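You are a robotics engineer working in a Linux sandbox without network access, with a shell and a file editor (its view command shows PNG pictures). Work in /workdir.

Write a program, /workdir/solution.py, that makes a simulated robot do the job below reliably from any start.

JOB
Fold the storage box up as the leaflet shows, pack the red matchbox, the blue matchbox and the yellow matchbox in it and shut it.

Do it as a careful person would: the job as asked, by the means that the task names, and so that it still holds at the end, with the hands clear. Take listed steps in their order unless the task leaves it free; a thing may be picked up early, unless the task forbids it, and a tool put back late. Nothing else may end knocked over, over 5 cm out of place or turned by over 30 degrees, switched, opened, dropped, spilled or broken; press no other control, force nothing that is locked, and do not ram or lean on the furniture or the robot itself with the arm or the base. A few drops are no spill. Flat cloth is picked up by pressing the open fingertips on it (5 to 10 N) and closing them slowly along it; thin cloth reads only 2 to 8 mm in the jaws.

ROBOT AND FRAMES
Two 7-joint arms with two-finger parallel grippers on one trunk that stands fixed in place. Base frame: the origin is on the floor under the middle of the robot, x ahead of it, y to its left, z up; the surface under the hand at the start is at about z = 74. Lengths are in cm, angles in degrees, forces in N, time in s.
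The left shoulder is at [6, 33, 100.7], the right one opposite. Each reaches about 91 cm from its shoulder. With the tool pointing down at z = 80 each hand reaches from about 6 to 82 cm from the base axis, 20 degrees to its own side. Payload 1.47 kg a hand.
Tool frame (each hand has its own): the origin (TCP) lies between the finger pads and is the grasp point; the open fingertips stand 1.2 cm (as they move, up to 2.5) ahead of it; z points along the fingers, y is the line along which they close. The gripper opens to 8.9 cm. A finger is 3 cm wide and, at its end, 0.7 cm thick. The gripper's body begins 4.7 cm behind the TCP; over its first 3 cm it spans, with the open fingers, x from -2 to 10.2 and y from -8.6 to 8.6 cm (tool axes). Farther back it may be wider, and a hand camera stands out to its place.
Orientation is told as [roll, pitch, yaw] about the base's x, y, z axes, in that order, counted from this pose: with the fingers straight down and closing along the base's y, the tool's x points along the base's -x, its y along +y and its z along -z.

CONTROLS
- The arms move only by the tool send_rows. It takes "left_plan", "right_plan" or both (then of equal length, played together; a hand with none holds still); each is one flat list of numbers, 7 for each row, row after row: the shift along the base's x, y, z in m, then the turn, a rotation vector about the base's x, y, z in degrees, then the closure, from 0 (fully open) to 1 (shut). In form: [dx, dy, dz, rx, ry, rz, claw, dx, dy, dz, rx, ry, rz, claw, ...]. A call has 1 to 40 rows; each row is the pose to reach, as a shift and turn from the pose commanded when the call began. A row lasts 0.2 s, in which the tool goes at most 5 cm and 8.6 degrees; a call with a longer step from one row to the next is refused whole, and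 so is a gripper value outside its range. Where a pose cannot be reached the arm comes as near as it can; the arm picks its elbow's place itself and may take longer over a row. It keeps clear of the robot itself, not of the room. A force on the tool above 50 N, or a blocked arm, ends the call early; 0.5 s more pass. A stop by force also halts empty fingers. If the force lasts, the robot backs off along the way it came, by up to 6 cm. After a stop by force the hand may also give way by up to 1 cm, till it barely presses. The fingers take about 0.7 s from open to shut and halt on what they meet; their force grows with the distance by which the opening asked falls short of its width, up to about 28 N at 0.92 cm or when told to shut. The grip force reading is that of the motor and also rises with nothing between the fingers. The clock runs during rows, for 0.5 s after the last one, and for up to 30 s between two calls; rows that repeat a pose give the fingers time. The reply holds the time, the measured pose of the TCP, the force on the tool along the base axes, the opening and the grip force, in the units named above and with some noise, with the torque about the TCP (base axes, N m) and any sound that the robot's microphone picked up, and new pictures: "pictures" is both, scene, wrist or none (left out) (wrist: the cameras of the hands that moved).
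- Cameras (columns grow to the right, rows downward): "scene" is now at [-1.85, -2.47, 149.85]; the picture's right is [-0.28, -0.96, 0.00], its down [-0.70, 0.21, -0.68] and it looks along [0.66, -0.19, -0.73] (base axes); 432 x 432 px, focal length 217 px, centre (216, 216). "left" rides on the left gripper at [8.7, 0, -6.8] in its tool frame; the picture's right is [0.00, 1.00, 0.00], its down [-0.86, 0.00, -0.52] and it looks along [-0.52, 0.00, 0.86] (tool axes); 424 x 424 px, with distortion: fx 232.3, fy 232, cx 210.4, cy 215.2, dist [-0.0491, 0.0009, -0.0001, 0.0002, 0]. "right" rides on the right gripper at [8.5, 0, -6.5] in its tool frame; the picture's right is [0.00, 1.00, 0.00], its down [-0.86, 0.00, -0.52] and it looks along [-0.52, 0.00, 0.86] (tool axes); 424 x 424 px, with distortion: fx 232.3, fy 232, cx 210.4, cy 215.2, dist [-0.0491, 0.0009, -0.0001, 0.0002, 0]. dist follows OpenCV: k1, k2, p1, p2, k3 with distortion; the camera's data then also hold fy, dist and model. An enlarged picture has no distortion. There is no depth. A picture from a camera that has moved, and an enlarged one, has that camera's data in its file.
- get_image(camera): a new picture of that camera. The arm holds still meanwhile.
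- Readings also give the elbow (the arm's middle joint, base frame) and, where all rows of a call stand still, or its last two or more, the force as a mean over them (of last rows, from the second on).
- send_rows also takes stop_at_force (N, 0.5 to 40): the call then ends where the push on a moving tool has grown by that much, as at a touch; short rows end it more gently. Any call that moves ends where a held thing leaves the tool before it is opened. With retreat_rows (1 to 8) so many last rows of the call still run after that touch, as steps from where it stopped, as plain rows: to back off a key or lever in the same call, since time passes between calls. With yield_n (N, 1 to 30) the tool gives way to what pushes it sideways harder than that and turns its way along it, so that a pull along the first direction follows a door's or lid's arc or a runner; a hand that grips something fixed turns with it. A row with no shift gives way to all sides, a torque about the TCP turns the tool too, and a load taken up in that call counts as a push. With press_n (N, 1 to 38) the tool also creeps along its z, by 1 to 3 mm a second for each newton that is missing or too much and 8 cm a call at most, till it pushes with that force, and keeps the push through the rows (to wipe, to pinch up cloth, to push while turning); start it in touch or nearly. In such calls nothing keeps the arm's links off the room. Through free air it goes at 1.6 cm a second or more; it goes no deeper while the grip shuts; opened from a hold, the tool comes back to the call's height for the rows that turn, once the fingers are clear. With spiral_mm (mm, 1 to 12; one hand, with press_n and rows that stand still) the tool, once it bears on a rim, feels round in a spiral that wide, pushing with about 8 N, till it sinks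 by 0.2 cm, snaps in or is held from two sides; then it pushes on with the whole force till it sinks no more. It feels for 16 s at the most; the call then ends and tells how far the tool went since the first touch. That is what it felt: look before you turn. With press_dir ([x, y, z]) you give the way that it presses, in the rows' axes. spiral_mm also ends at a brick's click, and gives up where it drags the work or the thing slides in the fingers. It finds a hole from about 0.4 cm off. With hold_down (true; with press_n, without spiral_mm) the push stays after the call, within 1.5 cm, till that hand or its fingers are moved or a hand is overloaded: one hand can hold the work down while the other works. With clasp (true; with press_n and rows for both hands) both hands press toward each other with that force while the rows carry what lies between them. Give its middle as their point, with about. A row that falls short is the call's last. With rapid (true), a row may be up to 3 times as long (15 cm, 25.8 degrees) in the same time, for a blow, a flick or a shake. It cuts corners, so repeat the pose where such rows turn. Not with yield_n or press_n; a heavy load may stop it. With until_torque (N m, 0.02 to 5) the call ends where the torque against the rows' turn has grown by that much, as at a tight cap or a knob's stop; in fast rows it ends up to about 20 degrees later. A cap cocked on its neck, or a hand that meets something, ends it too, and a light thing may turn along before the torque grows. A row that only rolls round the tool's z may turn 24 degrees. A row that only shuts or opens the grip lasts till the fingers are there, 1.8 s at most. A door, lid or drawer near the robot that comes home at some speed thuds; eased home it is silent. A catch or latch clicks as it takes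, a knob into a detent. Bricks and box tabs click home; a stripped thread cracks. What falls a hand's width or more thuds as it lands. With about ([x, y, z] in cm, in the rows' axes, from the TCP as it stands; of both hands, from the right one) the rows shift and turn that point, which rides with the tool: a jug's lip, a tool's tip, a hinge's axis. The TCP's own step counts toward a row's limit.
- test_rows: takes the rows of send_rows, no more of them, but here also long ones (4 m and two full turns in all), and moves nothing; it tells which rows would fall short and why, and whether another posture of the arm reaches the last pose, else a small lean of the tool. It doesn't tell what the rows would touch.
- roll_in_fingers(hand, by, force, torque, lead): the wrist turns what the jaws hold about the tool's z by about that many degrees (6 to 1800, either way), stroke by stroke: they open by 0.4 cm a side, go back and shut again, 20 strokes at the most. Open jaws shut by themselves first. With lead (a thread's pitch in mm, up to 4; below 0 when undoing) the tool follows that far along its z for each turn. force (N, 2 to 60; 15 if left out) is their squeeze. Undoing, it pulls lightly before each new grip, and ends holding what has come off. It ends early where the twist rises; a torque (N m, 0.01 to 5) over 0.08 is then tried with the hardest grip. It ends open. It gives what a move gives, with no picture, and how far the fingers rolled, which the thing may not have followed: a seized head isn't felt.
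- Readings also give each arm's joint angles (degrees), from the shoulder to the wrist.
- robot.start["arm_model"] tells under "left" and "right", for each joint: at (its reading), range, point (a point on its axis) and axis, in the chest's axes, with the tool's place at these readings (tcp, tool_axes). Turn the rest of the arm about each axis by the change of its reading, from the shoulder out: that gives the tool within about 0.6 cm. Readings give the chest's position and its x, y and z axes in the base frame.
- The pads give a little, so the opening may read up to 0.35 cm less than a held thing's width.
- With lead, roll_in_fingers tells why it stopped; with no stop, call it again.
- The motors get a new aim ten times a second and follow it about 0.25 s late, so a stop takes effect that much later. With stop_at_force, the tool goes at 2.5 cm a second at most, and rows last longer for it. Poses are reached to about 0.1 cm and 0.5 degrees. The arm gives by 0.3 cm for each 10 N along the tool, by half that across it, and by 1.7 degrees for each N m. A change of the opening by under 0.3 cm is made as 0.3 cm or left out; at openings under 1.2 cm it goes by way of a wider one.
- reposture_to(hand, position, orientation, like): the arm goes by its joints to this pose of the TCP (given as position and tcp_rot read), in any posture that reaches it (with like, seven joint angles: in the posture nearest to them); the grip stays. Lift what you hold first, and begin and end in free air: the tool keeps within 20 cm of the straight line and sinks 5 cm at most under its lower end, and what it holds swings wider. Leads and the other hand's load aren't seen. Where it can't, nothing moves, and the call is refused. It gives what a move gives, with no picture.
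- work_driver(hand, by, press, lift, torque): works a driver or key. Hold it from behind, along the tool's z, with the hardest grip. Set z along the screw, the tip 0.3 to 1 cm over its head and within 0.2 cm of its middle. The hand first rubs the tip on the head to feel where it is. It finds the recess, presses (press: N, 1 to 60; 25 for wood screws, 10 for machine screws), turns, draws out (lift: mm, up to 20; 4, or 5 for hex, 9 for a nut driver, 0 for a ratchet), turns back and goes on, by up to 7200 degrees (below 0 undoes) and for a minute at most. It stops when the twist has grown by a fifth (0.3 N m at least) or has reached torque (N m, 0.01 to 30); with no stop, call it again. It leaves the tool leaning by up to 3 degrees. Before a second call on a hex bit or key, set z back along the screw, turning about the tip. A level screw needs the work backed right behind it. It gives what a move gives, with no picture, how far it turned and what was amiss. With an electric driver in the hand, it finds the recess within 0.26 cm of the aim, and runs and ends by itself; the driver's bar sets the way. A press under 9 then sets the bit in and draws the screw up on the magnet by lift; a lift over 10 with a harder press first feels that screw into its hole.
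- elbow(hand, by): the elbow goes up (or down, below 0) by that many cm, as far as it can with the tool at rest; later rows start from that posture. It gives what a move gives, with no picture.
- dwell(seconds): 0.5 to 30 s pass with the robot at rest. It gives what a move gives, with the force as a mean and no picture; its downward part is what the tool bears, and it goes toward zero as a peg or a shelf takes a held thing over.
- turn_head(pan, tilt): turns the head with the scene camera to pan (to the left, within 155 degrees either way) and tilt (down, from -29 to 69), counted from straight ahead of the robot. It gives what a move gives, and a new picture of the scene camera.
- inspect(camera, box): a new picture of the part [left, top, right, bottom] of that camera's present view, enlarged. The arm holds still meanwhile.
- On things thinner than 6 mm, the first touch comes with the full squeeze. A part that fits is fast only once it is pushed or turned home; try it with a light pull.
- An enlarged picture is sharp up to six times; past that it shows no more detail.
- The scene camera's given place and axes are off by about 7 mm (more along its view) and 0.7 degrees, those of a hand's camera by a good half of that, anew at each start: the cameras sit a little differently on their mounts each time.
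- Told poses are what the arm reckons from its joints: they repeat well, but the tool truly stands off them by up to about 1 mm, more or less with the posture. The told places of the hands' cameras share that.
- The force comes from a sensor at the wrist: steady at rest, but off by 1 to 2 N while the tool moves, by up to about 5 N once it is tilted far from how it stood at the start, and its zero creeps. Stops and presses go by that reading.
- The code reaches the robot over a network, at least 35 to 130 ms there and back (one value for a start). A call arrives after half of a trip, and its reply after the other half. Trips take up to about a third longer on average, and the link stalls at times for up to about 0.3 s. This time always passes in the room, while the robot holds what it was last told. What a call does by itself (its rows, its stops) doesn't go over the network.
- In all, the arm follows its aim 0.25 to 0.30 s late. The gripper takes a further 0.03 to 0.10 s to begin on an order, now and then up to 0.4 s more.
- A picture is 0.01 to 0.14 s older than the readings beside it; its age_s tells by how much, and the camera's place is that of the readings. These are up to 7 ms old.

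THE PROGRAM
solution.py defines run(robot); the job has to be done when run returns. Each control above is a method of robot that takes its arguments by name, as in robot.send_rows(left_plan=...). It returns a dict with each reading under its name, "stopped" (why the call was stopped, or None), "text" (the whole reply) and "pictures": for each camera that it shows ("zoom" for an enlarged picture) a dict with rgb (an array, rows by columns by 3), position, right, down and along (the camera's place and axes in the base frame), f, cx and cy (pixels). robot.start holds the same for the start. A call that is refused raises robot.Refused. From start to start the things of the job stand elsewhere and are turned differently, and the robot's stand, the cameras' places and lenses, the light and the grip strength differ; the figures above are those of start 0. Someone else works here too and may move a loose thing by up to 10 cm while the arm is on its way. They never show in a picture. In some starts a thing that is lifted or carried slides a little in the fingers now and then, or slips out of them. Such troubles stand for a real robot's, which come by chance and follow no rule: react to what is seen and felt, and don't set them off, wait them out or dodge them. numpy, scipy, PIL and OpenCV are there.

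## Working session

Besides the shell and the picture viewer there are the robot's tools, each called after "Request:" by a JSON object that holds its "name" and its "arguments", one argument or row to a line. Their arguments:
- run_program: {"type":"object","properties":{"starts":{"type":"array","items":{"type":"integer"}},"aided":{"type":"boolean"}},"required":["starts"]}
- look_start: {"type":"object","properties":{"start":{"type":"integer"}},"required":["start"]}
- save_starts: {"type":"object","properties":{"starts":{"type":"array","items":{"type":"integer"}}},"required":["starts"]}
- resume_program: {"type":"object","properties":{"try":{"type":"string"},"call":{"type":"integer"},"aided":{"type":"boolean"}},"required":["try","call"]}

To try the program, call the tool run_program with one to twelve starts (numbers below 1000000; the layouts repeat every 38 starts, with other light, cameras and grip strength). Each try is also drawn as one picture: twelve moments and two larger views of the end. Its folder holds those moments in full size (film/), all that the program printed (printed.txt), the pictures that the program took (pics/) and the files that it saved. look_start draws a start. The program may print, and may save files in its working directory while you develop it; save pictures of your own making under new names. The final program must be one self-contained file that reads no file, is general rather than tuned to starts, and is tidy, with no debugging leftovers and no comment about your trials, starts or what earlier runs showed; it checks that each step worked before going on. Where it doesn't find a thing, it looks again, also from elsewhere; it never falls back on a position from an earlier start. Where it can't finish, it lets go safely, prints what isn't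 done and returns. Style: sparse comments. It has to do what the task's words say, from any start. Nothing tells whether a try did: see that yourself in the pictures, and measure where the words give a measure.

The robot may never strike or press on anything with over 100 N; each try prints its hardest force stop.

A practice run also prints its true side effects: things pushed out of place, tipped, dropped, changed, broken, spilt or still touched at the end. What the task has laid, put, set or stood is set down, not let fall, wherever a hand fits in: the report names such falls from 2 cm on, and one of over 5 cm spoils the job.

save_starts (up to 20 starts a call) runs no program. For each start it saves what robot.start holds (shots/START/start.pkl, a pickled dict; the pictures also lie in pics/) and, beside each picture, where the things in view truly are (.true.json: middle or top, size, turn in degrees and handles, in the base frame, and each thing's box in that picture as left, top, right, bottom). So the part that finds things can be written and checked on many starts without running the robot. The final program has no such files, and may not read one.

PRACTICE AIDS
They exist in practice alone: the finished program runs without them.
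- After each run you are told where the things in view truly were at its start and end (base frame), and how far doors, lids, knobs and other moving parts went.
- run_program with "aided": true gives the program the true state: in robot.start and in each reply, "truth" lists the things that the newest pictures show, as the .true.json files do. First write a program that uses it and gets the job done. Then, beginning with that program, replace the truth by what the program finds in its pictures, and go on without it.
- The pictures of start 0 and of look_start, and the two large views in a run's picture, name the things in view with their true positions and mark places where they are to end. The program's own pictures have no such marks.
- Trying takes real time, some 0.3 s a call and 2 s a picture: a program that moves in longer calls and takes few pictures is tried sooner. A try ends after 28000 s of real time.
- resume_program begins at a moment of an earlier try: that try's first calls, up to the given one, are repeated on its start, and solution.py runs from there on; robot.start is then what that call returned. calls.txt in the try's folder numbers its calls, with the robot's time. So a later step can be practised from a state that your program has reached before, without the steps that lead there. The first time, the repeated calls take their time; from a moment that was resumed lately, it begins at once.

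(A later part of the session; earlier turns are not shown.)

```bash
cd /workdir; ls; wc -l src/*; cat mk.sh; ls runs | tail -30
```

```text
__pycache__
dev
mk.sh
mont.py
pics
runs
shots
solution.py
src
start0
tmp
  246 src/a_core.py
   48 src/b1_card.py
  247 src/b2_see.py
   79 src/c_moves.py
  359 src/d_fold.py
  285 src/e_pack.py
    1 src/t.py
   19 src/t1.py
   10 src/t2.py
   83 src/x_dbg.py
   37 src/y_aid.py
 1414 total
#!/bin/sh
cat src/[a-e]*_*.py src/x_dbg.py "$@" > solution.py
050_start4
051_start4
052_start4
053_start15
054_start15
055_start15
056_start15
057_start0
057_start1
057_start12
057_start15
057_start19
057_start2
057_start3
057_start4
057_start6
057_start7
057_start8
057_start9
058_start6
059_start1
059_start11
059_start12
059_start14
059_start15
059_start2
059_start3
059_start4
059_start5
059_start7
```

```bash
cd /workdir; cat src/a_core.py src/b1_card.py
```

```text
"""Folds the mailer box, packs the three matchboxes in it and shuts it.

Lengths are in cm and angles in degrees. A hand pose is [tip x, y, z, lean x, lean y, yaw, opening].
The box frame has X to the right, Y toward the lid and its origin under the middle of the floor;
a side s is 1 for the right and -1 for the left.
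"""
import re
from functools import partial
from types import SimpleNamespace

import cv2
import numpy as np
from numpy.linalg import norm
from scipy import ndimage
from scipy.spatial.transform import Rotation

TABLE = 74.0
OPEN = 8.88
SHOULDER, WRIST, REACH = np.array([6, 33, 100.7]), 26.9, 63.8
DOWN = np.diag([-1.0, 1.0, -1.0])
HAND = {1: 'right', -1: 'left'}
COLOURS = ('blue', 'red', 'yellow')
MATCHBOX, LABEL = np.array([5.4, 3.8, 1.7]), (3.7, 1.9)


class Trouble(Exception):
    pass


def vec(*values):
    return np.array(values, float)


def sin(a):
    return np.sin(np.radians(a))


def cos(a):
    return np.cos(np.radians(a))


def heading(a):
    return vec(cos(a), sin(a), 0)


def turn(*v):
    return Rotation.from_rotvec(np.radians(v)).as_matrix()


def rotvec(matrix):
    return np.degrees(Rotation.from_matrix(matrix).as_rotvec())


def wrap(a, period=360):
    return (a + period / 2) % period - period / 2


# ---------------------------------------------------------------- hands

def tip_ahead(width):
    return np.sqrt(5.5 ** 2 - (width / 2 - 0.86) ** 2) - 2.97


def tool_axes(q):
    return turn(-q[4], q[3], 0) @ turn(0, 0, q[5]) @ DOWN


def tool_pose(q):
    axes = tool_axes(q)
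    return q[:3] - axes[:, 2] * tip_ahead(q[6]), axes


def pose_of(tip, axes, near_yaw, width):
    a = np.cross([0, 0, 1], -axes[:, 2])
    a *= np.degrees(np.arccos(np.clip(-axes[2, 2], -1, 1))) / max(norm(a), 1e-9)
    yaw = near_yaw + rotvec(turn(*-a) @ axes @ DOWN @ turn(0, 0, -near_yaw))[2]
    return vec(*tip, a[1], -a[0], yaw, width)


def shifted(q, by=(0, 0, 0), width=None):
    return vec(*(q[:3] + by), *q[3:6], q[6] if width is None else width)


def raised(q, height, width=None):
    return shifted(q, (0, 0, height), width)


def stretch(q):
    """How far the right wrist would be from its shoulder."""
    axis = tool_axes(q)[:, 2]
    arm = q[:3] - WRIST * axis - SHOULDER * (1, -1, 1)
    return np.hypot(arm @ axis, norm(np.cross(arm, axis)) - 7.6)


def bearing(point, s=1):
    """The direction of the point from the shoulder."""
    return np.degrees(np.arctan2(point[1] + s * SHOULDER[1], point[0] - SHOULDER[0]))


def within_reach(q):
    while stretch(q) > REACH - 1:
        q = shifted(q, -0.5 * heading(bearing(q)))
    return q


def usual_joints(s, q):
    """Roughly the joint angles at q with the elbow on top."""
    a = bearing(q[:3] - WRIST * tool_axes(q)[:, 2], s)
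    return vec(s * a, 0, 0, 105, 0, 70, s * (180 + a - q[5]))


class Frame:
    """Where the box stands; turned is 0 when its lid points straight away from the robot."""

    def __init__(self, x, y, turned):
        self.origin, self.turned, self.axes = vec(x, y, TABLE), turned, turn(0, 0, turned - 90)

    def way(self, *v):
        return self.axes @ v

    def at(self, *p):
        return self.origin + self.axes @ p

    def local(self, p):
        return (p - self.origin) @ self.axes

    def pose(self, p, lean=(0, 0), yaw=0, width=0):
        return vec(*self.at(*p), *self.way(*lean, 0)[:2], yaw + self.turned, width)

    def finger(self, p, lean, yaw, width, side):
        """The pose that puts the tip of the finger on the given side at p."""
        q = self.pose(p, lean, yaw, width)
        across = tool_axes(q)[:, 1]
        return shifted(q, -across * np.sign(across @ self.way(*side)) * width / 2)

    def corner(self, p, lean, way):
        """The pose that puts at p the corner of the shut fingers that leads along the way."""
        q = self.pose(p, lean)
        axes = tool_axes(q)
        return shifted(q, -axes @ (np.sign(self.way(*way) @ axes) * (1.55, 0.59, 0)))


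class Arms:
    def __init__(self, robot):
        self.robot, self.last, self.pose, self.clicks = robot, robot.start, {}, 0
        for hand in HAND.values():
            self.pose[hand] = vec(0, 0, 0, 0, 0, 145, OPEN)
            self.sync(hand)

    def measured(self, hand):
        axes = Rotation.from_euler('xyz', self.last[hand + '_tcp_rot'], degrees=True).as_matrix() @ DOWN
        return vec(*self.last[hand + '_position']), axes

    def sync(self, hand):
        point, axes = self.measured(hand)
        yaw, width = self.pose[hand][5:]
        self.pose[hand] = pose_of(point + axes[:, 2] * tip_ahead(width), axes, yaw, width)

    def width(self, hand):
        return self.last[hand + '_grip_width']

    def force(self, hand):
        return vec(*self.last[hand + '_wrist_force'])

    def rows(self, hand, path, step, swing):
        rows, start = [], self.pose[hand]
        for goal in path:
            poses = [tool_pose(start + (goal - start) * f) for f in np.linspace(0, 1, 9)]
            need = [max(norm(b[0] - a[0]) / step, norm(rotvec(b[1] @ a[1].T)) / swing) for a, b in zip(poses, poses[1:])]
            n = int(np.ceil(max(8 * max(need), abs(goal[6] - start[6]) / 2.5, 1) - 1e-6))
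            rows += [start + (goal - start) * k / n for k in range(1, n + 1)]
            start = goal
        return rows

    def plan(self, hand, rows):
        point, axes = tool_pose(self.pose[hand])
        numbers = []
        for q in rows:
            p, a = tool_pose(q)
            numbers += [*(p - point) / 100, *rotvec(a @ axes.T), np.clip(1 - q[6] / OPEN, 0, 1)]
        return {hand + '_plan': [float(x) for x in numbers]}

    def go(self, hand, *path, step=4.0, swing=7.5, wait=0, until_lost=False, **options):
        """Moves through the poses, by at most step and swing a row; tells whether a touch ended the move."""
        rows = self.rows(hand, path, step, swing)
        rows += [rows[-1]] * wait
        for _ in range(len(rows) // 40 + 6):
            part = rows[:40]
            self.last = self.robot.send_rows(**self.plan(hand, part), **options)
            self.pose[hand], text = part[-1].copy(), self.last['text']
            self.clicks += text.count('click')
            (point, axes), (aim, aim_axes) = self.measured(hand), tool_pose(part[-1])
            off, skew = norm(point - aim), norm(rotvec(axes @ aim_axes.T))
            short = 'out of reach' in text or norm(self.force(hand)) < 4 and (off > 0.15 or skew > 1)
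            if self.last['stopped'] or 'press_n' in options or short:
                self.sync(hand)
            if 'left the tool' in text and until_lost and self.width(hand) < self.pose[hand][6] + 0.15:
                return True
            if 'left the tool' in text or 'out of reach' in text and (off > 1.5 or skew > 12):
                done = min(max(map(int, re.findall(r'row (\d+)', text))), len(part))
                self.pose[hand][6] = part[done - 1][6]
                rows = self.rows(hand, rows[min(done, len(rows) - 1):], 4.8, 8.2)
            elif self.last['stopped']:
                if 'stop_at_force' not in options:
                    raise Trouble('a move of the %s hand was stopped by force' % hand)
                return True
            elif len(rows) > 40:
                rows = rows[40:]
            else:
                return False
        raise Trouble('the %s hand could not reach its pose' % hand)

    def by(self, hand, shift=(0, 0, 0), width=None, **options):
        return self.go(hand, shifted(self.pose[hand], shift, width), **options)

    def twisted(self, s):
        """Whether the arm has flipped or wound up, which would take it to its limits or to the other arm."""
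        off = abs(self.last[HAND[s] + '_joint angles'] - usual_joints(s, self.pose[HAND[s]]))
        return max(off[2], off[4], off[6]) > 65 or self.last[HAND[s] + '_joint angles'][5] < 15

    def untwist(self, s, q):
        hand, (point, axes) = HAND[s], tool_pose(q)
        self.by(hand, (0, 0, max(q[2] - self.pose[hand][2], 0)))
        self.last = self.robot.reposture_to(hand=hand, position=point.tolist(), like=usual_joints(s, q).clip(-165, 165).tolist(),
                                            orientation=Rotation.from_matrix(axes @ DOWN).as_euler('xyz', degrees=True).tolist())
        self.pose[hand][5] = q[5]
        self.sync(hand)

    def dwell(self, seconds):
        self.last = self.robot.dwell(seconds=seconds)

    def press(self, hand, q, force, stay=True):
        self.go(hand, raised(q, 8), raised(q, 3))
        if self.by(hand, (0, 0, -2.2), step=0.5, stop_at_force=6) or not self.by(hand, (0, 0, -1.7), step=0.3, stop_at_force=2):
            raise Trouble('the %s hand did not find the card where it was seen' % hand)
        self.by(hand, press_n=force, hold_down=stay, press_dir=[0, 0, -1], wait=2)

    def draw_back(self, hand):
        """Sets down what the hand carries, loosens its fingers and draws it back along them."""
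        self.sync(hand)
        q, width = self.pose[hand], self.width(hand)
        if width > max(3, q[6] + 0.25):
            self.by(hand, (0, 0, TABLE - q[2]), step=0.5, stop_at_force=4)
        if q[2] < TABLE + 16:
            self.by(hand, width=min(width + 1.5, OPEN), wait=2)
            self.by(hand, -9 * tool_axes(q)[:, 2], stop_at_force=15)


# ---------------------------------------------------------------- the card

THICK, HALF = 0.17, 5.35


def mirrored(half):
    return half + [(-x, y) for x, y in half[::-1]]


def make_panels():
    """name: parent, the way from its crease outward, the crease's place along that way, flat outline."""
    notch = [(1.05 * cos(a), -10.7 + 1.05 * sin(a)) for a in (0, 30, 60)]
    corner = [(5.13 + 2.2 * cos(a), 23.95 + 2.2 * sin(a)) for a in (0, 30, 60, 90)]
    panels = {'floor': (None, None, 0, mirrored([(8.57, -5.35), (8.57, 5.35)])),
              'front': ('floor', (0, -1), 5.35, mirrored([(8.35, -5.35), (8.35, -10.7)] + notch)),
              'back': ('floor', (0, 1), 5.35, mirrored([(8.35, 5.35), (8.35, 10.8)])),
              'lid': ('back', (0, 1), 10.8, mirrored([(7.8, 10.8), (7.8, 21.2)])),
              'tuck': ('lid', (0, 1), 21.2, mirrored([(7.33, 21.2)] + corner))}
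    ear = [(8.35, 10.47), (10.9, 10.47), (13.33, 9.0), (13.33, 5.95), (12.98, 5.6), (8.35, 5.6)]
    wing = [(7.8, 11.0), (9.3, 11.6), (11, 13.3), (12.35, 15.4), (12.35, 19.25), (7.8, 20.8)]
    for s, side in HAND.items():
        for name, parent, crease, outline in (
                ('front ear', 'front', 8.35, [(x, -y) for x, y in ear]), ('back ear', 'back', 8.35, ear), ('wing', 'lid', 7.8, wing),
                ('outer', 'floor', 8.57, [(8.57, -5.4), (14, -5.4), (14, 5.4), (8.57, 5.4)]),
                ('top', side + ' outer', 14, [(14, -5.1), (14.47, -5.1), (14.47, 5.1), (14, 5.1)]),
                ('inner', side + ' top', 14.47, [(14.47, -4.85), (19.73, -4.85), (19.73, 4.85), (14.47, 4.85)])):
            panels[side + ' ' + name] = parent, (s, 0), crease, [(s * x, y) for x, y in outline]
    return panels


PANELS = make_panels()


def folded(angles):
    """Each panel's turn and shift from the flat blank, in the box frame."""
    placed = {}
    for name, (parent, way, crease, _) in PANELS.items():
        if parent is None:
            placed[name] = np.eye(3), np.zeros(3)
            continue
        a, (x, y) = np.radians(angles.get(name, 0)), way
        cross = np.array([[0, 0, -x], [0, 0, -y], [x, y, 0]])
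        fold = np.eye(3) + np.sin(a) * cross + (1 - np.cos(a)) * cross @ cross
        hinge, (axes, shift) = vec(x * crease, y * crease, THICK / 2), placed[parent]
        placed[name] = axes @ fold, shift + axes @ (hinge - fold @ hinge)
    return placed
```

```bash
cd /workdir; cat src/b2_see.py src/c_moves.py
```

```text
# ---------------------------------------------------------------- seeing

def outline_marks():
    """Points along every panel's outline as [panel, x, y, inward x, inward y], and a map of the flat blank."""
    marks, flat = [], np.full((1000, 1000), -1, np.int8)
    for k, (*_, outline) in enumerate(PANELS.values()):
        corners = np.array(outline, float)
        cv2.fillPoly(flat, [np.int32(16 * (corners * 16 + 499.5))], k, shift=4)
        sense = np.sign(cv2.contourArea(np.float32(corners), True))
        for a, b in zip(corners, np.roll(corners, -1, 0)):
            n, (x, y) = int(norm(b - a) / 0.45), (b - a) / max(norm(b - a), 1e-9)
            marks += [(k, *(a + (b - a) * i / n), -sense * y, sense * x) for i in range(1, n)]
    return np.array(marks), flat


MARKS, FLAT = outline_marks()
CARD, GREEN = vec(1.21, 1.01, 0.78), vec(-0.93, 1.07, 0.07)
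TINTS = dict(red=(-2, 16, 0.45, 1), yellow=(47, 11, 0.56, 1), blue=(218, 20, 0.35, 1), green=(155, 35, 0.2, 1), pale=(0, 180, 0, 0.4))


class View:
    """A picture and its camera; mount is how far that sits shifted and turned from where it is told to be."""

    def __init__(self, picture, mount=np.zeros(6), gains=1):
        self.picture, self.rgb = picture, np.float32(picture['rgb'] * gains)
        self.focal, self.centre = vec(picture['f'], picture.get('fy', picture['f'])), vec(picture['cx'], picture['cy']) - 0.5
        self.bend = picture.get('dist', (0, 0))[:2]
        self.usable = np.zeros(self.rgb.shape[:2], np.float32)
        self.usable[3:-3, 3:-3] = 1
        if 'dist' in picture:
            self.usable[372:] = self.usable[232:, :150] = self.usable[232:, 268:] = 0
        self.remount(mount)

    def remount(self, mount):
        axes = np.array([self.picture[k] for k in ('right', 'down', 'along')], float).T
        self.position, self.axes = self.picture['position'] + axes @ mount[:3], axes @ turn(*mount[3:])

    def stretched(self, xy):
        square = np.minimum((xy ** 2).sum(-1, keepdims=True), 4)
        return 1 + self.bend[0] * square + self.bend[1] * square ** 2

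    def project(self, points):
        p = (points - self.position) @ self.axes
        xy = p[..., :2] / np.maximum(p[..., 2:], 1e-3)
        return xy * self.stretched(xy) * self.focal + self.centre

    def rays(self, pixels):
        xy = seen = (pixels - self.centre) / self.focal
        for _ in range(5):
            xy = seen / self.stretched(xy)
        return np.column_stack([xy, np.ones(len(xy))]) @ self.axes.T

    def sample(self, pixels):
        """The colours at a grid of pixels, and whether each is clear of the hand and the picture's border."""
        pixels = np.float32(pixels.clip(-9, 999))
        return [cv2.remap(image, pixels, None, cv2.INTER_LINEAR) for image in (self.rgb, self.usable)]

    def from_above(self, centre, half, scale, z):
        x, y = np.meshgrid(*[c + np.arange(-half * scale, half * scale + 1) / scale for c in centre[:2]])
        rgb, usable = self.sample(self.project(np.stack([x, y, np.full_like(x, z)], -1)))
        return rgb * (usable[..., None] > 0.99), x, y


def tinted(rgb, name):
    middle, within, least, most = TINTS[name]
    hue, saturation, value = cv2.split(cv2.cvtColor(rgb / 255, cv2.COLOR_RGB2HSV))
    return np.float32((abs(wrap(hue - middle)) <= within) & (saturation >= least) & (saturation <= most) & (value > 0.05))


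def best_match(layers, scale, turns):
    """Slides and turns patterns over their maps; gives the best sum of mean values, its row, column and turn."""
    best = (-np.inf,)
    for a in turns:
        total = 0
        for image, weight, pattern, half in layers:
            x, y = np.meshgrid(*[np.arange(-int(half * scale), int(half * scale) + 1) / scale] * 2)
            kernel = np.float32(pattern(x * cos(a) + y * sin(a), y * cos(a) - x * sin(a)))
            total = total + weight * cv2.filter2D(image, -1, kernel / kernel.sum(), borderType=cv2.BORDER_CONSTANT)
        row, column = np.unravel_index(total.argmax(), total.shape)
        best = max(best, (total[row, column], row, column, a))
    return best


def flat_panel(x, y):
    return FLAT[np.clip(y * 16 + 500, 0, 999).astype(int), np.clip(x * 16 + 500, 0, 999).astype(int)]


def find_mat(views, near):
    """The borders of the green mat under the blank: edge (the table's, in front of it), back, left and right."""
    maps = [view.from_above(near, 55, 4, TABLE) for view in views]
    (_, x, y), green = maps[0], np.uint8(sum(tinted(rgb, 'green') for rgb, _, _ in maps) > 0)
    parts, count = ndimage.label(cv2.morphologyEx(green, cv2.MORPH_OPEN, np.ones((5, 5))))
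    keep = [k for k in range(1, count + 1) if (parts == k).sum() > 400 and np.hypot(x - near[0], y - near[1])[parts == k].min() < 24]
    if not keep:
        raise Trouble('the mat was not found')
    (front, back), (right, left) = (np.percentile(v[np.isin(parts, keep)], (0.2, 99.8)) for v in (x, y))
    return SimpleNamespace(edge=front - 1.6, back=back, left=left, right=right)


def find_matchbox(view, colour, near, half, labelled=True):
    """[x, y, yaw of the long side] of the matchbox by its label and frame, or, lying face down, by its colour alone."""
    def rectangle(outer, inner=(-1, -1)):
        def within(u, v, size):
            return np.clip(0.5 + 8 * np.minimum(size[0] / 2 - abs(u), size[1] / 2 - abs(v)), 0, 1)
        return lambda u, v: within(u, v, outer) - within(u, v, inner)

    turns = np.arange(0, 180, 12)
    for scale in (4, 12):
        rgb, x, y = view.from_above(near, half + 5, scale, TABLE + MATCHBOX[2] - 0.4 * (not labelled))
        paint, pale = tinted(rgb, colour), tinted(rgb, 'pale')
        if labelled:
            layers = [(paint, 0.5, rectangle(MATCHBOX, LABEL), 3.5), (pale, 0.5, rectangle(LABEL), 3.5),
                      (paint, -0.15, rectangle(MATCHBOX + 3, MATCHBOX + 1), 5.5)]
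        else:
            layers = [(paint, 1, rectangle(MATCHBOX), 3.5), (paint, -0.4, rectangle(MATCHBOX + 1.6, MATCHBOX), 4.5),
                      (paint, -0.8, rectangle(MATCHBOX + 3.6, MATCHBOX + 1.6), 6)]
        score, row, column, along = best_match(layers, scale, turns)
        near, half, turns = (x[row, column], y[row, column]), 1, along + np.arange(-9, 10, 1.5)
    return vec(*near, along) if score > 0.68 else None


def placed(box, angles):
    """The panels' turns and shifts in the base frame; a barely raised back wall leaves the lid lying and the floor tipped."""
    axes, shifts = map(np.array, zip(*folded(angles).values()))
    back = angles.get('back', 0)
    tipped = box.axes @ turn(-back * (back < 32), 0, 0)
    return tipped @ axes, box.at(0, HALF, 0) + (shifts - (0, HALF, 0)) @ tipped.T


def carried(axes, shifts, marks, offset=0, height=THICK / 2):
    panel = marks[:, 0].astype(int)
    flat = np.column_stack([marks[:, 1:3] + offset, np.full(len(marks), height)])
    return np.einsum('nij,nj->ni', axes[panel], flat) + shifts[panel]


def panel_at(view, axes, shifts, pixels):
    """Which panel the camera would see at each pixel; -1 for none."""
    start, ways = np.einsum('kij,ki->kj', axes, view.position - shifts)[:, None], view.rays(pixels) @ axes
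    depth = (THICK / 2 - start[..., 2]) / (ways[..., 2] + 1e-9)
    hit = start + depth[..., None] * ways
    depth[(flat_panel(hit[..., 0], hit[..., 1]) != np.arange(len(axes))[:, None]) | (depth < 0)] = np.inf
    return np.where(np.isfinite(depth.min(0)), depth.argmin(0), -1)


def find_box(view, guess, angles, half, turns):
    """The rough place of the box: card within its outline as the camera sees it, and mat around that."""
    rgb, x, y = view.from_above(guess.origin, half, 1.5, TABLE)
    warmth = np.clip(1 + 12 * (rgb[..., 0] - rgb[..., 1]) / (rgb.mean(2) + 8), -1, 1) * rgb.any(2)
    u, v = np.mgrid[-36:36:0.5, -36:36:0.5]
    ground = guess.origin + np.stack([-v, u, 0 * u], -1).reshape(-1, 3) @ guess.axes.T
    card = panel_at(view, *placed(guess, angles), view.project(ground)).reshape(u.shape) >= 0
    layers = [(warmth, weight, lambda u, v, mask=mask: ndimage.map_coordinates(mask, (2 * u + 72, 2 * v + 72), order=0), 32)
              for weight, mask in ((0.5, card), (-0.5, ndimage.binary_dilation(card, iterations=6) & ~card))]
    score, row, column, turned = best_match(layers, 1.5, guess.turned + turns)
    return Frame(x[row, column], y[row, column], turned) if score > 0.3 else None


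def card_gains(views, box):
    """The gains for red, green and blue that take the camera's colour cast off the flat blank."""
    points = carried(*placed(box, {}), MARKS, MARKS[:, 3:])[None]
    seen = np.concatenate([rgb[usable > 0.99] for rgb, usable in (view.sample(view.project(points)) for view in views)])
    seen = seen[seen.sum(1) >= np.median(seen.sum(1))]
    return CARD / np.median(seen / seen.mean(1, keepdims=True), 0)


def find_edges(view, box, angles, reach):
    """The outline points that should show, each with its normal and the best edge within reach pixels along that."""
    axes, shifts = placed(box, angles)
    pixels, ahead, inward, face = (view.project(carried(axes, shifts, MARKS, *at)) for at in (
        (), (0.1 * MARKS[:, :2:-1] * (1, -1),), (0.1 * MARKS[:, 3:],), (0, THICK)))
    normals = (ahead - pixels)[:, ::-1] * (1, -1)
    normals *= (np.sign(((pixels - inward) * normals).sum(1)) / (norm(normals, axis=1) + 1e-9))[:, None]
    own, (inner, outer) = MARKS[:, 0].astype(int), (panel_at(view, axes, shifts, pixels + k * normals) for k in (-0.8, 0.8))
    rim = outer < 0
    shows = (inner == own) & (rim | (abs((axes[own, :, 2] * axes[outer, :, 2]).sum(1)) < 0.85))
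    thickness = abs(((face - pixels) * normals).sum(1)) * rim
    offsets = np.arange(-reach - 2.5, reach + 2.6, 0.5)
    rgb, usable = view.sample(pixels[:, None] + (offsets + thickness[:, None])[..., None] * normals[:, None])
    light = ndimage.uniform_filter1d(rgb.mean(2), 9, axis=1) + 8
    greener, brighter = (ndimage.gaussian_filter1d(rgb @ mix, 1.8, axis=1, order=1) / light for mix in (GREEN, (0.33,) * 3))
    shading, green = np.tanh(abs(brighter) / 0.06), rgb @ GREEN > 0.2 * light
    strength = np.where(rim[:, None], np.maximum(np.tanh(greener / 0.04), 0.75 * shading * (greener > -0.012) * ~green), shading)[:, 4:-4]
    offsets, rows = offsets[4:-4], np.arange(len(MARKS))
    crest = (strength >= np.roll(strength, 1, 1)) & (strength >= np.roll(strength, -1, 1))
    peak = ((strength + crest) * (1 - 0.15 * abs(offsets) / reach))[:, 1:-1].argmax(1) + 1
    before, top, after = (strength[rows, peak + k] for k in (-1, 0, 1))
    shift = offsets[peak] + np.clip(0.25 * (after - before) / np.maximum(2 * top - before - after, 1e-3), -0.5, 0.5)
    keep = shows & (usable.min(1) > 0.99)
    return SimpleNamespace(marks=MARKS[keep], normals=normals[keep], rim=rim[keep], shift=shift[keep], strength=top[keep],
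                           pixels=(pixels + shift[:, None] * normals)[keep], on_mat=green[keep, :3].all(1))


def fit(views, box, angles, free, reaches, mount=None):
    """Moves the box and its free folds (and, given a mount, the camera) till the outlines lie on the pictures' edges."""
    first = vec(*box.origin[:2], box.turned, *[angles.get(name, 0) for name in free], *([] if mount is None else mount))
    doubt = vec(2, 2, 6, *[4] * len(free), *([] if mount is None else (0.4, 0.4, 0.8, 0.4, 0.4, 0.4)))

    def state(x):
        for view in views * (mount is not None):
            view.remount(x[-6:])
        return Frame(*x[:3]), {**angles, **dict(zip(free, x[3:]))}

    def errors(x):
        axes, shifts = placed(*state(x))
        return np.concatenate([((view.project(carried(axes, shifts, e.marks)) - e.pixels) * e.normals).sum(1) for view, e in zip(views, edges)])

    x = first
    for reach in reaches:
        edges = [find_edges(view, *state(x), reach) for view in views]
        trust = np.concatenate([e.strength ** 2 * np.where(e.rim, 1, 0.4 * (reach < 4)) for e in edges])
        error = errors(x)
        slope = np.column_stack([(errors(x + 0.01 * step) - error) / 0.01 for step in np.diag(doubt)])
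        change = np.zeros(len(x))
        for scale in np.geomspace(reach, reach / 5, 6):
            weighted = slope.T * trust / (1 + ((error + slope @ change) / scale) ** 2) ** 2
            change = np.linalg.solve(weighted @ slope + np.eye(len(x)), (first - x) / doubt - weighted @ error)
        x = x + change * doubt
    return (*state(x), x[-6:])


def borne_out(view, box, angles):
    edges = find_edges(view, box, angles, 1.5)
    return len(edges.rim) > 60 and edges.strength.mean() > 0.5 and edges.on_mat[edges.rim].mean() < 0.15


def best_angle(view, box, angles, name):
    def score(a):
        edges = find_edges(view, box, {**angles, name: a}, 1.5)
        return (edges.strength - 0.45 - edges.on_mat).sum() + 4 * (abs(a - angles[name]) < 7)

    return max(range(-4, 105, 2 if name in ('back', 'lid') else 4), key=score)


def measure_box(view, box, angles, doubtful=()):
    """The place and the folds of the box, or None; the doubtful folds are tried over their whole range."""
    locked = [side for side in HAND.values() if angles.get(side + ' inner') == 90]
    free = [name for name in angles if name.split()[0] not in locked or 'wing' in name]
    for _ in range(2):
        box, found, _ = fit([view], box, angles, [name for name in free if name == 'back'], (10, 6, 3))
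        for name in doubtful:
            found[name] = best_angle(view, box, found, name)
        box, found, _ = fit([view], box, found, free, (3, 2.5, 2))
        if borne_out(view, box, found):
            return box, found
        box = find_box(view, box, angles, 40, np.arange(-32, 33, 4)) or box
    return None

# ---------------------------------------------------------------- poses at the box

GRIP, LEAN = 3.8, 7


def outward(s):
    """The yaw that turns the hand's camera to side s."""
    return 180 - 90 * s


def resting(box, s, yaw):
    return box.pose((s * 22, -5, 17), (s * 20, 0), yaw - box.turned)


def slanted(box, s, p, lean=45):
    return box.pose((s * p[0], p[1], p[2]), (s * lean, 0))


def front_grip(box, s, width=0, lean=0, tipped=0, out=0):
    """The pinch on the front wall, with the box tipped onto its edge on side s."""
    x, z = 8.57 - GRIP, 2.0 * cos(out)
    p = (s * (8.57 - x * cos(tipped) + z * sin(tipped)), -HALF - 2 * sin(out) - width / 12,
         (x + 0.35) * sin(tipped) + z * cos(tipped))
    return box.pose(p, (s * (lean + tipped), -out), outward(s), width)


def lid_grip(box, s, width=0, back=0, y=HALF):
    return box.pose((s * (8.0 + back * sin(27)), y, 12.4 + back * cos(27)), (s * 27, 0), outward(s), width)


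def side_jaws(box, s, x, z, lean, width, back=8):
    """Jaws across the wall on side s, with the inner finger's tip at x, z."""
    axes = box.axes @ turn(0, s * lean, 0) @ turn(back, 0, 0) @ turn(0, 0, 90) @ DOWN
    tip = box.at(s * (x + width / 2 * cos(lean)), -0.4, z - width / 2 * sin(lean))
    return pose_of(tip, axes, box.turned, width)


def under_side(box, s, angle, radius, width=0):
    return side_jaws(box, s, 8.9 + radius * cos(angle), radius * sin(angle), 45, width)


def rolling(box, s, angle):
    """The inner finger rolls the inner wall over by the angle while the outer one backs the outer wall."""
    radius = 2.75 - 0.4 * min(angle / 100, 1)
    hinge, radius = (8.57, radius) if angle <= 90 else (8.1, radius - 0.47)
    off = 0.1 + 0.59 * sin(max(45 - angle, 0))
    x, z = hinge - radius * sin(angle) + off * cos(angle), 5.65 + radius * cos(angle) + off * sin(angle)
    lean = min(45, (180 - angle) / 2)
    return side_jaws(box, s, x, z, lean, 4.1 if angle < 90 else (8.72 - x) / cos(lean))


def closing(box, s, angle, z, lean):
    x = 8.1 - (0.1 + (5.45 - z) * sin(180 - angle)) / cos(180 - angle)
    return side_jaws(box, s, x, z + 0.2, lean, (8.62 - x) / cos(lean))


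def behind_flap(box, s, hinge, angle, radius, z, end=1, lean=45):
    """A finger behind a flap on an upright crease at the back (end 1) or front (end -1), folded by the angle."""
    y = 5.45 - radius * sin(angle) + 1.55 * np.clip((90 - angle) / 25, -1, 1)
    return slanted(box, s, (hinge + radius * cos(angle), end * y, z), lean)


def corner_at(box, y, z, edge):
    return slanted(box, 1, (3, y - edge * 1.55, z + 0.38), 40)


def on_lid(box, angle, radius, off=0.1):
    return corner_at(box, HALF - radius * sin(angle) + off * cos(angle), 5.45 + radius * cos(angle) + off * sin(angle), -1)


def on_tuck(box, angle, bend, radius, off=0.1, edge=1):
    total = angle + bend
    return corner_at(box, HALF - 10.4 * sin(angle) - radius * sin(total) + off * cos(total),
                     5.45 + 10.4 * cos(angle) + radius * cos(total) + off * sin(total), edge)


def gap_to(matchbox, point):
    return max(abs((point[:2] - matchbox[:2]) @ turn(0, 0, matchbox[2])[:2, :2]) - MATCHBOX[:2] / 2)
```

```bash
cd /workdir; cat src/d_fold.py
```

```text
# ---------------------------------------------------------------- the job

class Bench:
    """What is known of the table, and the ways to look at it."""

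    def __init__(self, robot):
        self.robot, self.arms = robot, Arms(robot)
        self.mount, self.gains = np.zeros(6), 1
        self.box = self.mat = None
        self.angles, self.matchboxes, self.packed = {}, {}, []

    def view(self):
        return View(self.robot.get_image(camera='right')['pictures']['right'], self.mount, self.gains)

    def travel(self, goal, height=18):
        """Takes the empty right hand to the goal, over everything on the table."""
        now = self.arms.pose['right']
        top = TABLE + height
        self.arms.go('right', *[within_reach(raised(q, top - q[2])) for q in (now, goal) if q[2] < top - 1], goal, wait=1)

    def peer(self, point, height=26, yaw=None):
        """A picture of the point from above, or from as near to that as the arm gets."""
        aimed = yaw is None
        yaw = max(bearing(point) + 25, 10) if aimed else yaw
        above = vec(max(point[0], 32), point[1], TABLE + height) + 3 * heading(yaw)
        for short in range(60):
            way = heading(bearing(above))
            q = vec(*(above - short * way), *-way[:2] * min(1.3 * short, 22) * aimed, yaw, OPEN)
            if stretch(q) < REACH - 2 and (self.mat is None or q[0] < self.mat.back - 4):
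                break
        self.travel(q, 24)
        return self.view()

    def survey(self):
        """Finds the blank, the mat and the matchboxes, and from three sides of the blank how the camera sits."""
        self.arms.untwist(-1, vec(32, 20, 106, 0, 0, 0, 0))
        turns = np.arange(-180, 180, 4)
        rough = find_box(View(self.robot.start['pictures']['scene']), Frame(55, -25, 0), {}, 55, turns)
        for place in ([rough.origin] if rough else []) + [(40, -28), (62, -28), (50, -5), (50, -50)]:
            views = [self.peer(place, 38)]
            box = find_box(views[0], Frame(*place[:2], 0), {}, 50, turns)
            if box is None:
                continue
            views += [self.peer(box.at(0, 5, 0), 26, 190), self.peer(box.origin + (8, 8, 0), 30, 95)]
            self.gains = card_gains(views, box)
            views = [View(view.picture, gains=self.gains) for view in views]
            self.box, _, self.mount = fit(views, box, {}, (), (10, 7, 4, 2.5, 2), np.zeros(6))
            if sum(borne_out(view, self.box, {}) for view in views) > 1:
                break
        else:
            raise Trouble('the flat box was not found')
        mat = self.mat = find_mat(views, self.box.at(0, 6, 0))
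        for colour in COLOURS:
            seen = [find_matchbox(view, colour, (mat.edge + 20, mat.left - 22), 32) for view in views]
            self.matchboxes[colour] = next((m for m in seen[::-1] if self.on_table(m)), None)
            if self.matchboxes[colour] is None:
                self.locate(colour)

    def on_table(self, seen):
        return seen is not None and self.mat.edge - 2 < seen[0] < self.mat.back + 10

    def spot(self, view, colour, near, half):
        """Looks in the picture for the matchbox, label up or, clear of the neighbouring things, down."""
        seen = find_matchbox(view, colour, near, half)
        if not self.on_table(seen):
            seen = find_matchbox(view, colour, near, half, False)
            if not self.on_table(seen) or seen[1] > self.mat.left or seen[0] > self.mat.back:
                return False
        self.matchboxes[colour] = seen
        return True

    def locate(self, colour):
        mat, known = self.mat, self.matchboxes[colour]
        places = [(mat.edge + x, y) for y in (mat.left - 3, mat.left - 24, mat.right + 5, mat.right - 14) for x in (34, 12)]
        if known is not None:
            places = [known[:2]] + sorted(places, key=lambda place: norm(place - known[:2]))
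        if not any(self.spot(self.peer(place), colour, place, 18) for place in places):
            raise Trouble('the %s matchbox was not found' % colour)

    def rest(self, s, yaw=None):
        """Takes the hand up beside the box; with a yaw, makes it ready for the next step."""
        arms, hand = self.arms, HAND[s]
        goal = resting(self.box, s, arms.pose[hand][5])
        arms.go(hand, goal)
        if yaw is not None or arms.twisted(s):
            goal[5] = 135 if yaw is None else self.box.turned + yaw
            if arms.twisted(s) or abs(goal[5] - arms.pose[hand][5]) > 120:
                arms.untwist(s, raised(goal, 12))
            arms.go(hand, goal)

    def measure(self, expected=None):
        """Finds the box again from above; the folds just made are sought anywhere, but first where expected."""
        for x, y, z in ((0, 1.5, 25.5), (4, 1.5, 31), (-3, -2, 33)):
            self.travel(self.box.pose((x, y, z), (0, -4), 0, OPEN), 0)
            view = self.view()
            found = measure_box(view, self.box, {**self.angles, **(expected or {})}, expected or ())
            if found:
                self.box, self.angles = found
                return view
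        raise Trouble('the box was not found as it should be')

    def look(self, expected=None):
        self.rest(-1)
        if self.arms.pose['right'][2] < TABLE + 22:
            self.rest(1)
        view = self.measure(expected)
        self.rest(1)
        return view


class Folding(Bench):
    def pinch(self, s, lean=0):
        arms, hand = self.arms, HAND[s]
        self.rest(s, outward(s))
        arms.go(hand, raised(front_grip(self.box, s, 5, lean), 9), front_grip(self.box, s, 5, lean), wait=1)
        arms.go(hand, *[front_grip(self.box, s, w, lean) for w in (3, 1.5, 0)], wait=3)
        if not 0.08 < arms.width(hand) < 0.5:
            raise Trouble('the front wall is not in the fingers')

    def let_go(self, s):
        self.arms.by(HAND[s], self.box.way(0, -0.25, 0), 3, wait=2)
        self.arms.by(HAND[s], (0, 0, 8))

    def hold_lid(self, s, at=HALF):
        arms, box, hand = self.arms, self.box, HAND[s]
        axes, shift = folded(self.angles)['lid']
        y = (axes @ (0, 17.7, 0) + shift)[1] - 0.4
        self.rest(s, outward(s))
        arms.go(hand, lid_grip(box, s, 6, 9, y), lid_grip(box, s, 6, 0, y), wait=1)
        arms.go(hand, lid_grip(box, s, 3, 0, (y + at) / 2), lid_grip(box, s, 1.3, 0, at), lid_grip(box, s, 0, 0, at), step=1, wait=3)
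        if not 0.08 < arms.width(hand) < 0.7:
            raise Trouble('the lid is not in the fingers')

    def free_lid(self, s):
        self.arms.by(HAND[s], width=5, wait=2)
        self.arms.go(HAND[s], lid_grip(self.box, s, 5, 9))

    def front_wall(self):
        arms, box = self.arms, self.box

        def pad(angle, depth, out=0):
            lean = min(27, 90 - angle)
            p = (-5.5, -HALF - 0.1 - 5.25 * cos(angle) + depth * sin(lean) - out, 0.1 + 5.3 * sin(angle) - depth * cos(lean))
            return box.finger(p, (0, -lean), 270, OPEN, (0, -1, 0))

        def over(angle):
            return box.finger((-5.5, -HALF - 4.3 * cos(angle), 0.2 + 4.3 * sin(angle)), (0, 0), 270, OPEN, (0, -1, 0))

        self.rest(1, 90)
        self.rest(-1, 270)
        arms.press('right', box.pose((5.5, 1.5, 0.6), (22, 8), 90), 15)
        arms.go('left', raised(pad(0, -3, 0.9), 10))
        arms.go('left', pad(0, -3, 0.9), pad(0, 2.2, 0.9), step=2)
        arms.go('left', *[pad(a, 2.2 - a / 75) for a in (0, 10, 20, 35, 50, 63, 76, 90)],
                *[over(a) for a in (105, 120, 132, 144, 153)], step=1.5)
        arms.dwell(12)
        arms.go('left', over(110), raised(over(80), 4))
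        self.rest(-1)
        arms.by('right', (1, 0, 8))

    def crease_back(self):
        arms, box = self.arms, self.box

        def arc(a):
            return box.pose((GRIP, HALF - 10.7 * cos(a) + 2 * sin(0.6 * a), 10.7 * sin(a) + 2 * cos(0.6 * a)), (0, 0.6 * a), 90)

        self.pinch(1)
        self.rest(-1, 270)
        arms.press('left', box.pose((-6, 8.7, 0.6), (-27, 0), 270), 6)
        arms.go('right', *[arc(a) for a in range(10, 61, 10)], step=1.5, wait=12)
        arms.go('left', box.pose((-7, 9, 8), (-27, 0), 270), box.pose((-8, 7, 17), (-27, 0), 270), box.pose((-20, -2, 18), (-20, 0), 270))
        arms.go('right', *[arc(a) for a in range(50, -1, -10)], step=2)

    def back_wall(self):
        arms, box = self.arms, self.box

        def lift(a):
            return box.pose((9.5, 6.9 + 13.2 * cos(a), max(1.2, 13.2 * sin(a) - 3.8)), (45, min(a / 3 - 20, 0)))

        def push(a):
            radius = np.interp(a, (100, 125), (9.5, 4.5))
            return box.corner((8.25, HALF + radius * cos(a) + 0.1 * sin(a), 0.1 + radius * sin(a) - 0.1 * cos(a)),
                              (49, np.interp(a, (75, 115), (12, 0))), (0, -sin(a), cos(a)))

        creased = self.angles.get('back', 0) > 12
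        if creased:
            self.rest(-1, 270)
        else:
            self.crease_back()
        arms.press('left', box.pose((-6, 0, 0.6), (-25, -5), 270), 15)
        if not creased:
            self.let_go(1)
        self.rest(1, 0)
        arms.go('right', *[box.pose(p, (45, -11)) for p in ((17, 17.5, 7), (14.8, 18, 1.2), (10.5, 18.3, 1.2))], step=3)
        arms.go('right', lift(30), lift(45), lift(60), push(75), push(87), step=2, wait=10)
        arms.go('right', push(75), lift(60), lift(38), step=3)
        arms.go('left', box.pose((-8, 0, 7), (-25, -5), 270))
        arms.press('left', box.pose((-17, 0, 0.2), (-10, 0), 270, 6.6), 20)
        arms.go('right', lift(45), lift(60), *[push(a) for a in (75, 88, 100, 112, 125, 137)], step=2)
        arms.go('right', push(146), push(158), step=0.3, stop_at_force=10)
        arms.dwell(12)
        arms.go('right', *[push(a) for a in (137, 125, 112, 100, 88, 80)], slanted(box, 1, (14.5, 9, 10)), step=2)
        arms.by('left', (0, 0, 8))

    def ear(self, s, end, most):
        arms, box, hand = self.arms, self.box, HAND[s]

        def at(angle, radius=3.1):
            q = behind_flap(box, s, 8.8, angle, radius, 1.6, end)
            if end > 0:  # lean away from the lid's wing
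                late = np.clip((angle - 90) / 60, 0, 1)
                q[2:5] = q[2] + 1 + 0.6 * late, *box.way(s * (45 - 23 * late), -18 - 9 * late, 0)[:2]
            return q

        start = shifted(at(0, 3.8), box.way(0, end * 1.7, 0))
        arms.go(hand, *[shifted(start, box.way(s * x, y, z)) for x, y, z in ((4, -3, 13), (3, 0, 7), (2, 0, 0))], start)
        arms.go(hand, at(0, 3.8), at(25, 3.7), at(50, 3.4), *[at(a) for a in (70, 90, 115, 140, most)], step=1.5, wait=4)
        arms.go(hand, at(140), at(110), at(80), shifted(at(80), box.way(s * 7, 0, 6)))

    def back_ear(self, s):
        self.pinch(s)
        self.hold_lid(-s)
        self.let_go(s)
        self.rest(s, 0)
        self.ear(s, 1, 165)
        if s > 0:  # lifting the lid bends this wing into the side wall's way
            self.arms.go('right', *[slanted(self.box, 1, (x, y, 11.5)) for x, y in ((15, 2), (11, 2), (11, 5.4))], step=1.5, wait=5)
            self.arms.go('right', *[slanted(self.box, 1, (x, 2, 11.5)) for x in (11, 15)])
        self.free_lid(-s)

    def front_ear(self, s):
        self.rest(s, 0)
        self.pinch(-s, 14)
        self.ear(s, -1, 162)
        self.let_go(-s)

    def outer_wall(self, s):
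        arms, box, hand, other = self.arms, self.box, HAND[s], HAND[-s]
        self.rest(s, 0)
        self.pinch(-s)
        arms.go(other, front_grip(box, -s, 0, 0, 12, 3))
        arms.go(hand, slanted(box, s, (22.5, -1.5, 7)))
        arms.go(hand, slanted(box, s, (22.5, -1.5, 1)), slanted(box, s, (17.5, -1.5, 1)), step=2)
        arms.go(other, front_grip(box, -s, 0, 0, 0, 2))
        arms.go(hand, *[under_side(box, s, a, r) for a, r in ((25, 8.5), (45, 8.2), (65, 8), (78, 7), (87, 4.5))], step=1.5, wait=15)
        arms.go(hand, *[under_side(box, s, a, r) for a, r in ((75, 6), (55, 8), (35, 9), (30, 13))], step=3)
        self.let_go(-s)

    def inner_wall(self, s):
        arms, box, hand = self.arms, self.box, HAND[s]
        first, clicks = self.angles.get(HAND[-s] + ' inner') != 90, arms.clicks
        if first:  # the back wall has to be kept upright till one side is locked
            self.pinch(s)
            self.hold_lid(-s, HALF + 0.4)
            self.let_go(s)
        else:
            self.pinch(-s, 22)
        self.rest(s, 0)
        arms.go(hand, under_side(box, s, 28, 14), under_side(box, s, 22, 9))
        arms.go(hand, under_side(box, s, 45, 8.2), under_side(box, s, 65, 8), under_side(box, s, 78, 8.2, 4.2), step=1.5)
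        arms.go(hand, *[rolling(box, s, a) for a in range(0, 111, 10)], step=0.6, swing=4)
        for angle, z, lean in ((130, 3, 15), (145, 2, 8), (155, 1.3, 4), (163, 1, 2), (171, 1, 2), (180, 1, 2)):
            arms.go(hand, closing(box, s, angle, z, lean), step=0.4, swing=4, wait=2)
        arms.by(hand, width=0, wait=5)
        arms.by(hand, width=2.5, wait=3)
        arms.by(hand, (0, 0, 6.5))
        if arms.clicks < clicks + 2:  # the tabs are not home yet: press on the wall's top
            arms.go(hand, side_jaws(box, s, 8.2, 7, 0, 0, 5), wait=2)
            arms.by(hand, (0, 0, -2), step=0.2, stop_at_force=10)
            arms.by(hand, (0, 0, 3))
        arms.by(hand, (0, 0, 4))
        (self.free_lid if first else self.let_go)(-s)

    def wing(self, s):
        arms, box, hand = self.arms, self.box, HAND[s]

        def at(angle):
            return behind_flap(box, s, 8.25, angle, 2.9, 8.9, 1, 55)

        start = slanted(box, s, (11.3, 8.5, 8.9), 55)
        arms.go(hand, shifted(start, box.way(s * 4.5, -6, 6)), shifted(start, box.way(s * 2.5, 0, 4)), start)
        arms.go(hand, *[at(a) for a in (0, 25, 50, 70, 90, 115, 140, 162)], step=1.5)
        arms.dwell(8)
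        arms.go(hand, at(130), at(100), at(80), shifted(at(80), box.way(s * 7, 0, 3)))

    def tuck(self):
        arms, box = self.arms, self.box

        def at(bend, off=0.1):
            return on_tuck(box, 0, bend, 3.6, off, np.clip((bend - 90) / 12, -1, 1))

        start = at(0, 1.5)
        arms.go('right', shifted(start, box.way(14, -5, 0)), shifted(start, box.way(10, 0, 0)), start)
        arms.go('right', *[at(a) for a in (0, 25, 50, 78, 90, 102, 118)], step=1.5, wait=3)
        arms.go('right', at(100), at(80), at(45), shifted(at(45), box.way(10, 0, 2)))

    def right_flaps(self):
        self.rest(1, 0)
        self.hold_lid(-1)
        self.wing(1)
        self.tuck()
        self.free_lid(-1)

    def left_flap(self):
        self.rest(-1, 0)
        self.pinch(1)
        self.wing(-1)
        self.let_go(1)

    def shut(self):
        arms, box = self.arms, self.box
        self.rest(1, 0)
        self.rest(-1, 270)
        arms.press('left', box.pose((-8.1 - 1.55 * cos(25), 0, 5.55 - sin(25)), (-25, 0), 270, 6), 12)
        start = on_lid(box, 0, 9.5, 1.5)
        arms.go('right', shifted(start, box.way(12, 0, 0)), start)
        arms.go('right', *[on_lid(box, a, 9.5) for a in (0, 15, 30, 45, 60, 72, 84)], step=2.5, wait=5)
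        arms.go('right', on_lid(box, 72, 9.5), on_lid(box, 58, 10.4), on_tuck(box, 58, 62, 0), step=2.5)
        for part in (((60, 63, 1.5), (62, 67, 2.9)), ((60, 85, 3),), ((55, 100, 3), (54, 112, 3)), ((61, 112, 3),), ((69, 109, 3),)):
            arms.go('right', *[on_tuck(box, *p) for p in part], step=1.5)
        arms.by('right', box.way(0, -2, 0.5))
        arms.by('right', (0, 0, 6))
        arms.go('right', on_lid(box, 60, 9.5, 0.3), *[on_lid(box, a, 9.5) for a in (65, 75, 84)], step=1.5)
        arms.by('right', (0, 0, -1.6), step=0.3, stop_at_force=12)
        arms.by('right', (0, 0, 8))
        arms.by('left', box.way(-4, 0, 9))

    def drag(self, goal):
        """One stroke with the open fingers pressed on the blank, which slips and follows by about half."""
        arms, box, pivot = self.arms, self.box, (0, 3.5, 0)
        way, spin = goal.origin - box.origin, np.clip(goal.turned - box.turned, -19, 19)
        way *= min(1, 5 / max(norm(way), 1e-6))
        after = Frame(*(box.origin + way)[:2], box.turned + spin)
        way = after.at(*pivot) - box.at(*pivot)
        start = shifted(box.pose(pivot, (0, 0), 90 - 0.8 * spin, OPEN), -0.55 * way)
        start[3] -= 3 * max(stretch(start) + 2 - REACH, 0)
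        arms.press('right', start, 8, False)
        q, sway = arms.pose['right'], box.way(0, min(abs(spin) / 2, 3), 0)
        arms.go('right', *[q + vec(*(2.1 * way * t + sway * sin(720 * t)), 0, 0, 2.6 * spin * t, 0) for t in np.arange(1, 9) / 8],
                step=0.8, swing=6, press_n=8, press_dir=[0, 0, -1])
        arms.by('right', (0, 0, 4))
        self.box = after

    def bring(self, goal, near, straight):
        for _ in range(14):
            self.measure()
            off = abs(goal.origin - self.box.origin)
            if off[0] < near and off[1] < near + 1 and abs(self.box.turned) < straight:
                return
            self.drag(goal)
        raise Trouble('the flat box could not be slid into place')

    def carry_box(self, goal):
        self.arms.go('right', resting(goal, 1, self.arms.pose['right'][5]))
        self.pinch(-1)
        self.arms.go('left', front_grip(goal, -1), step=1.5, swing=3, wait=2)
        self.box = goal
        self.let_go(-1)
```

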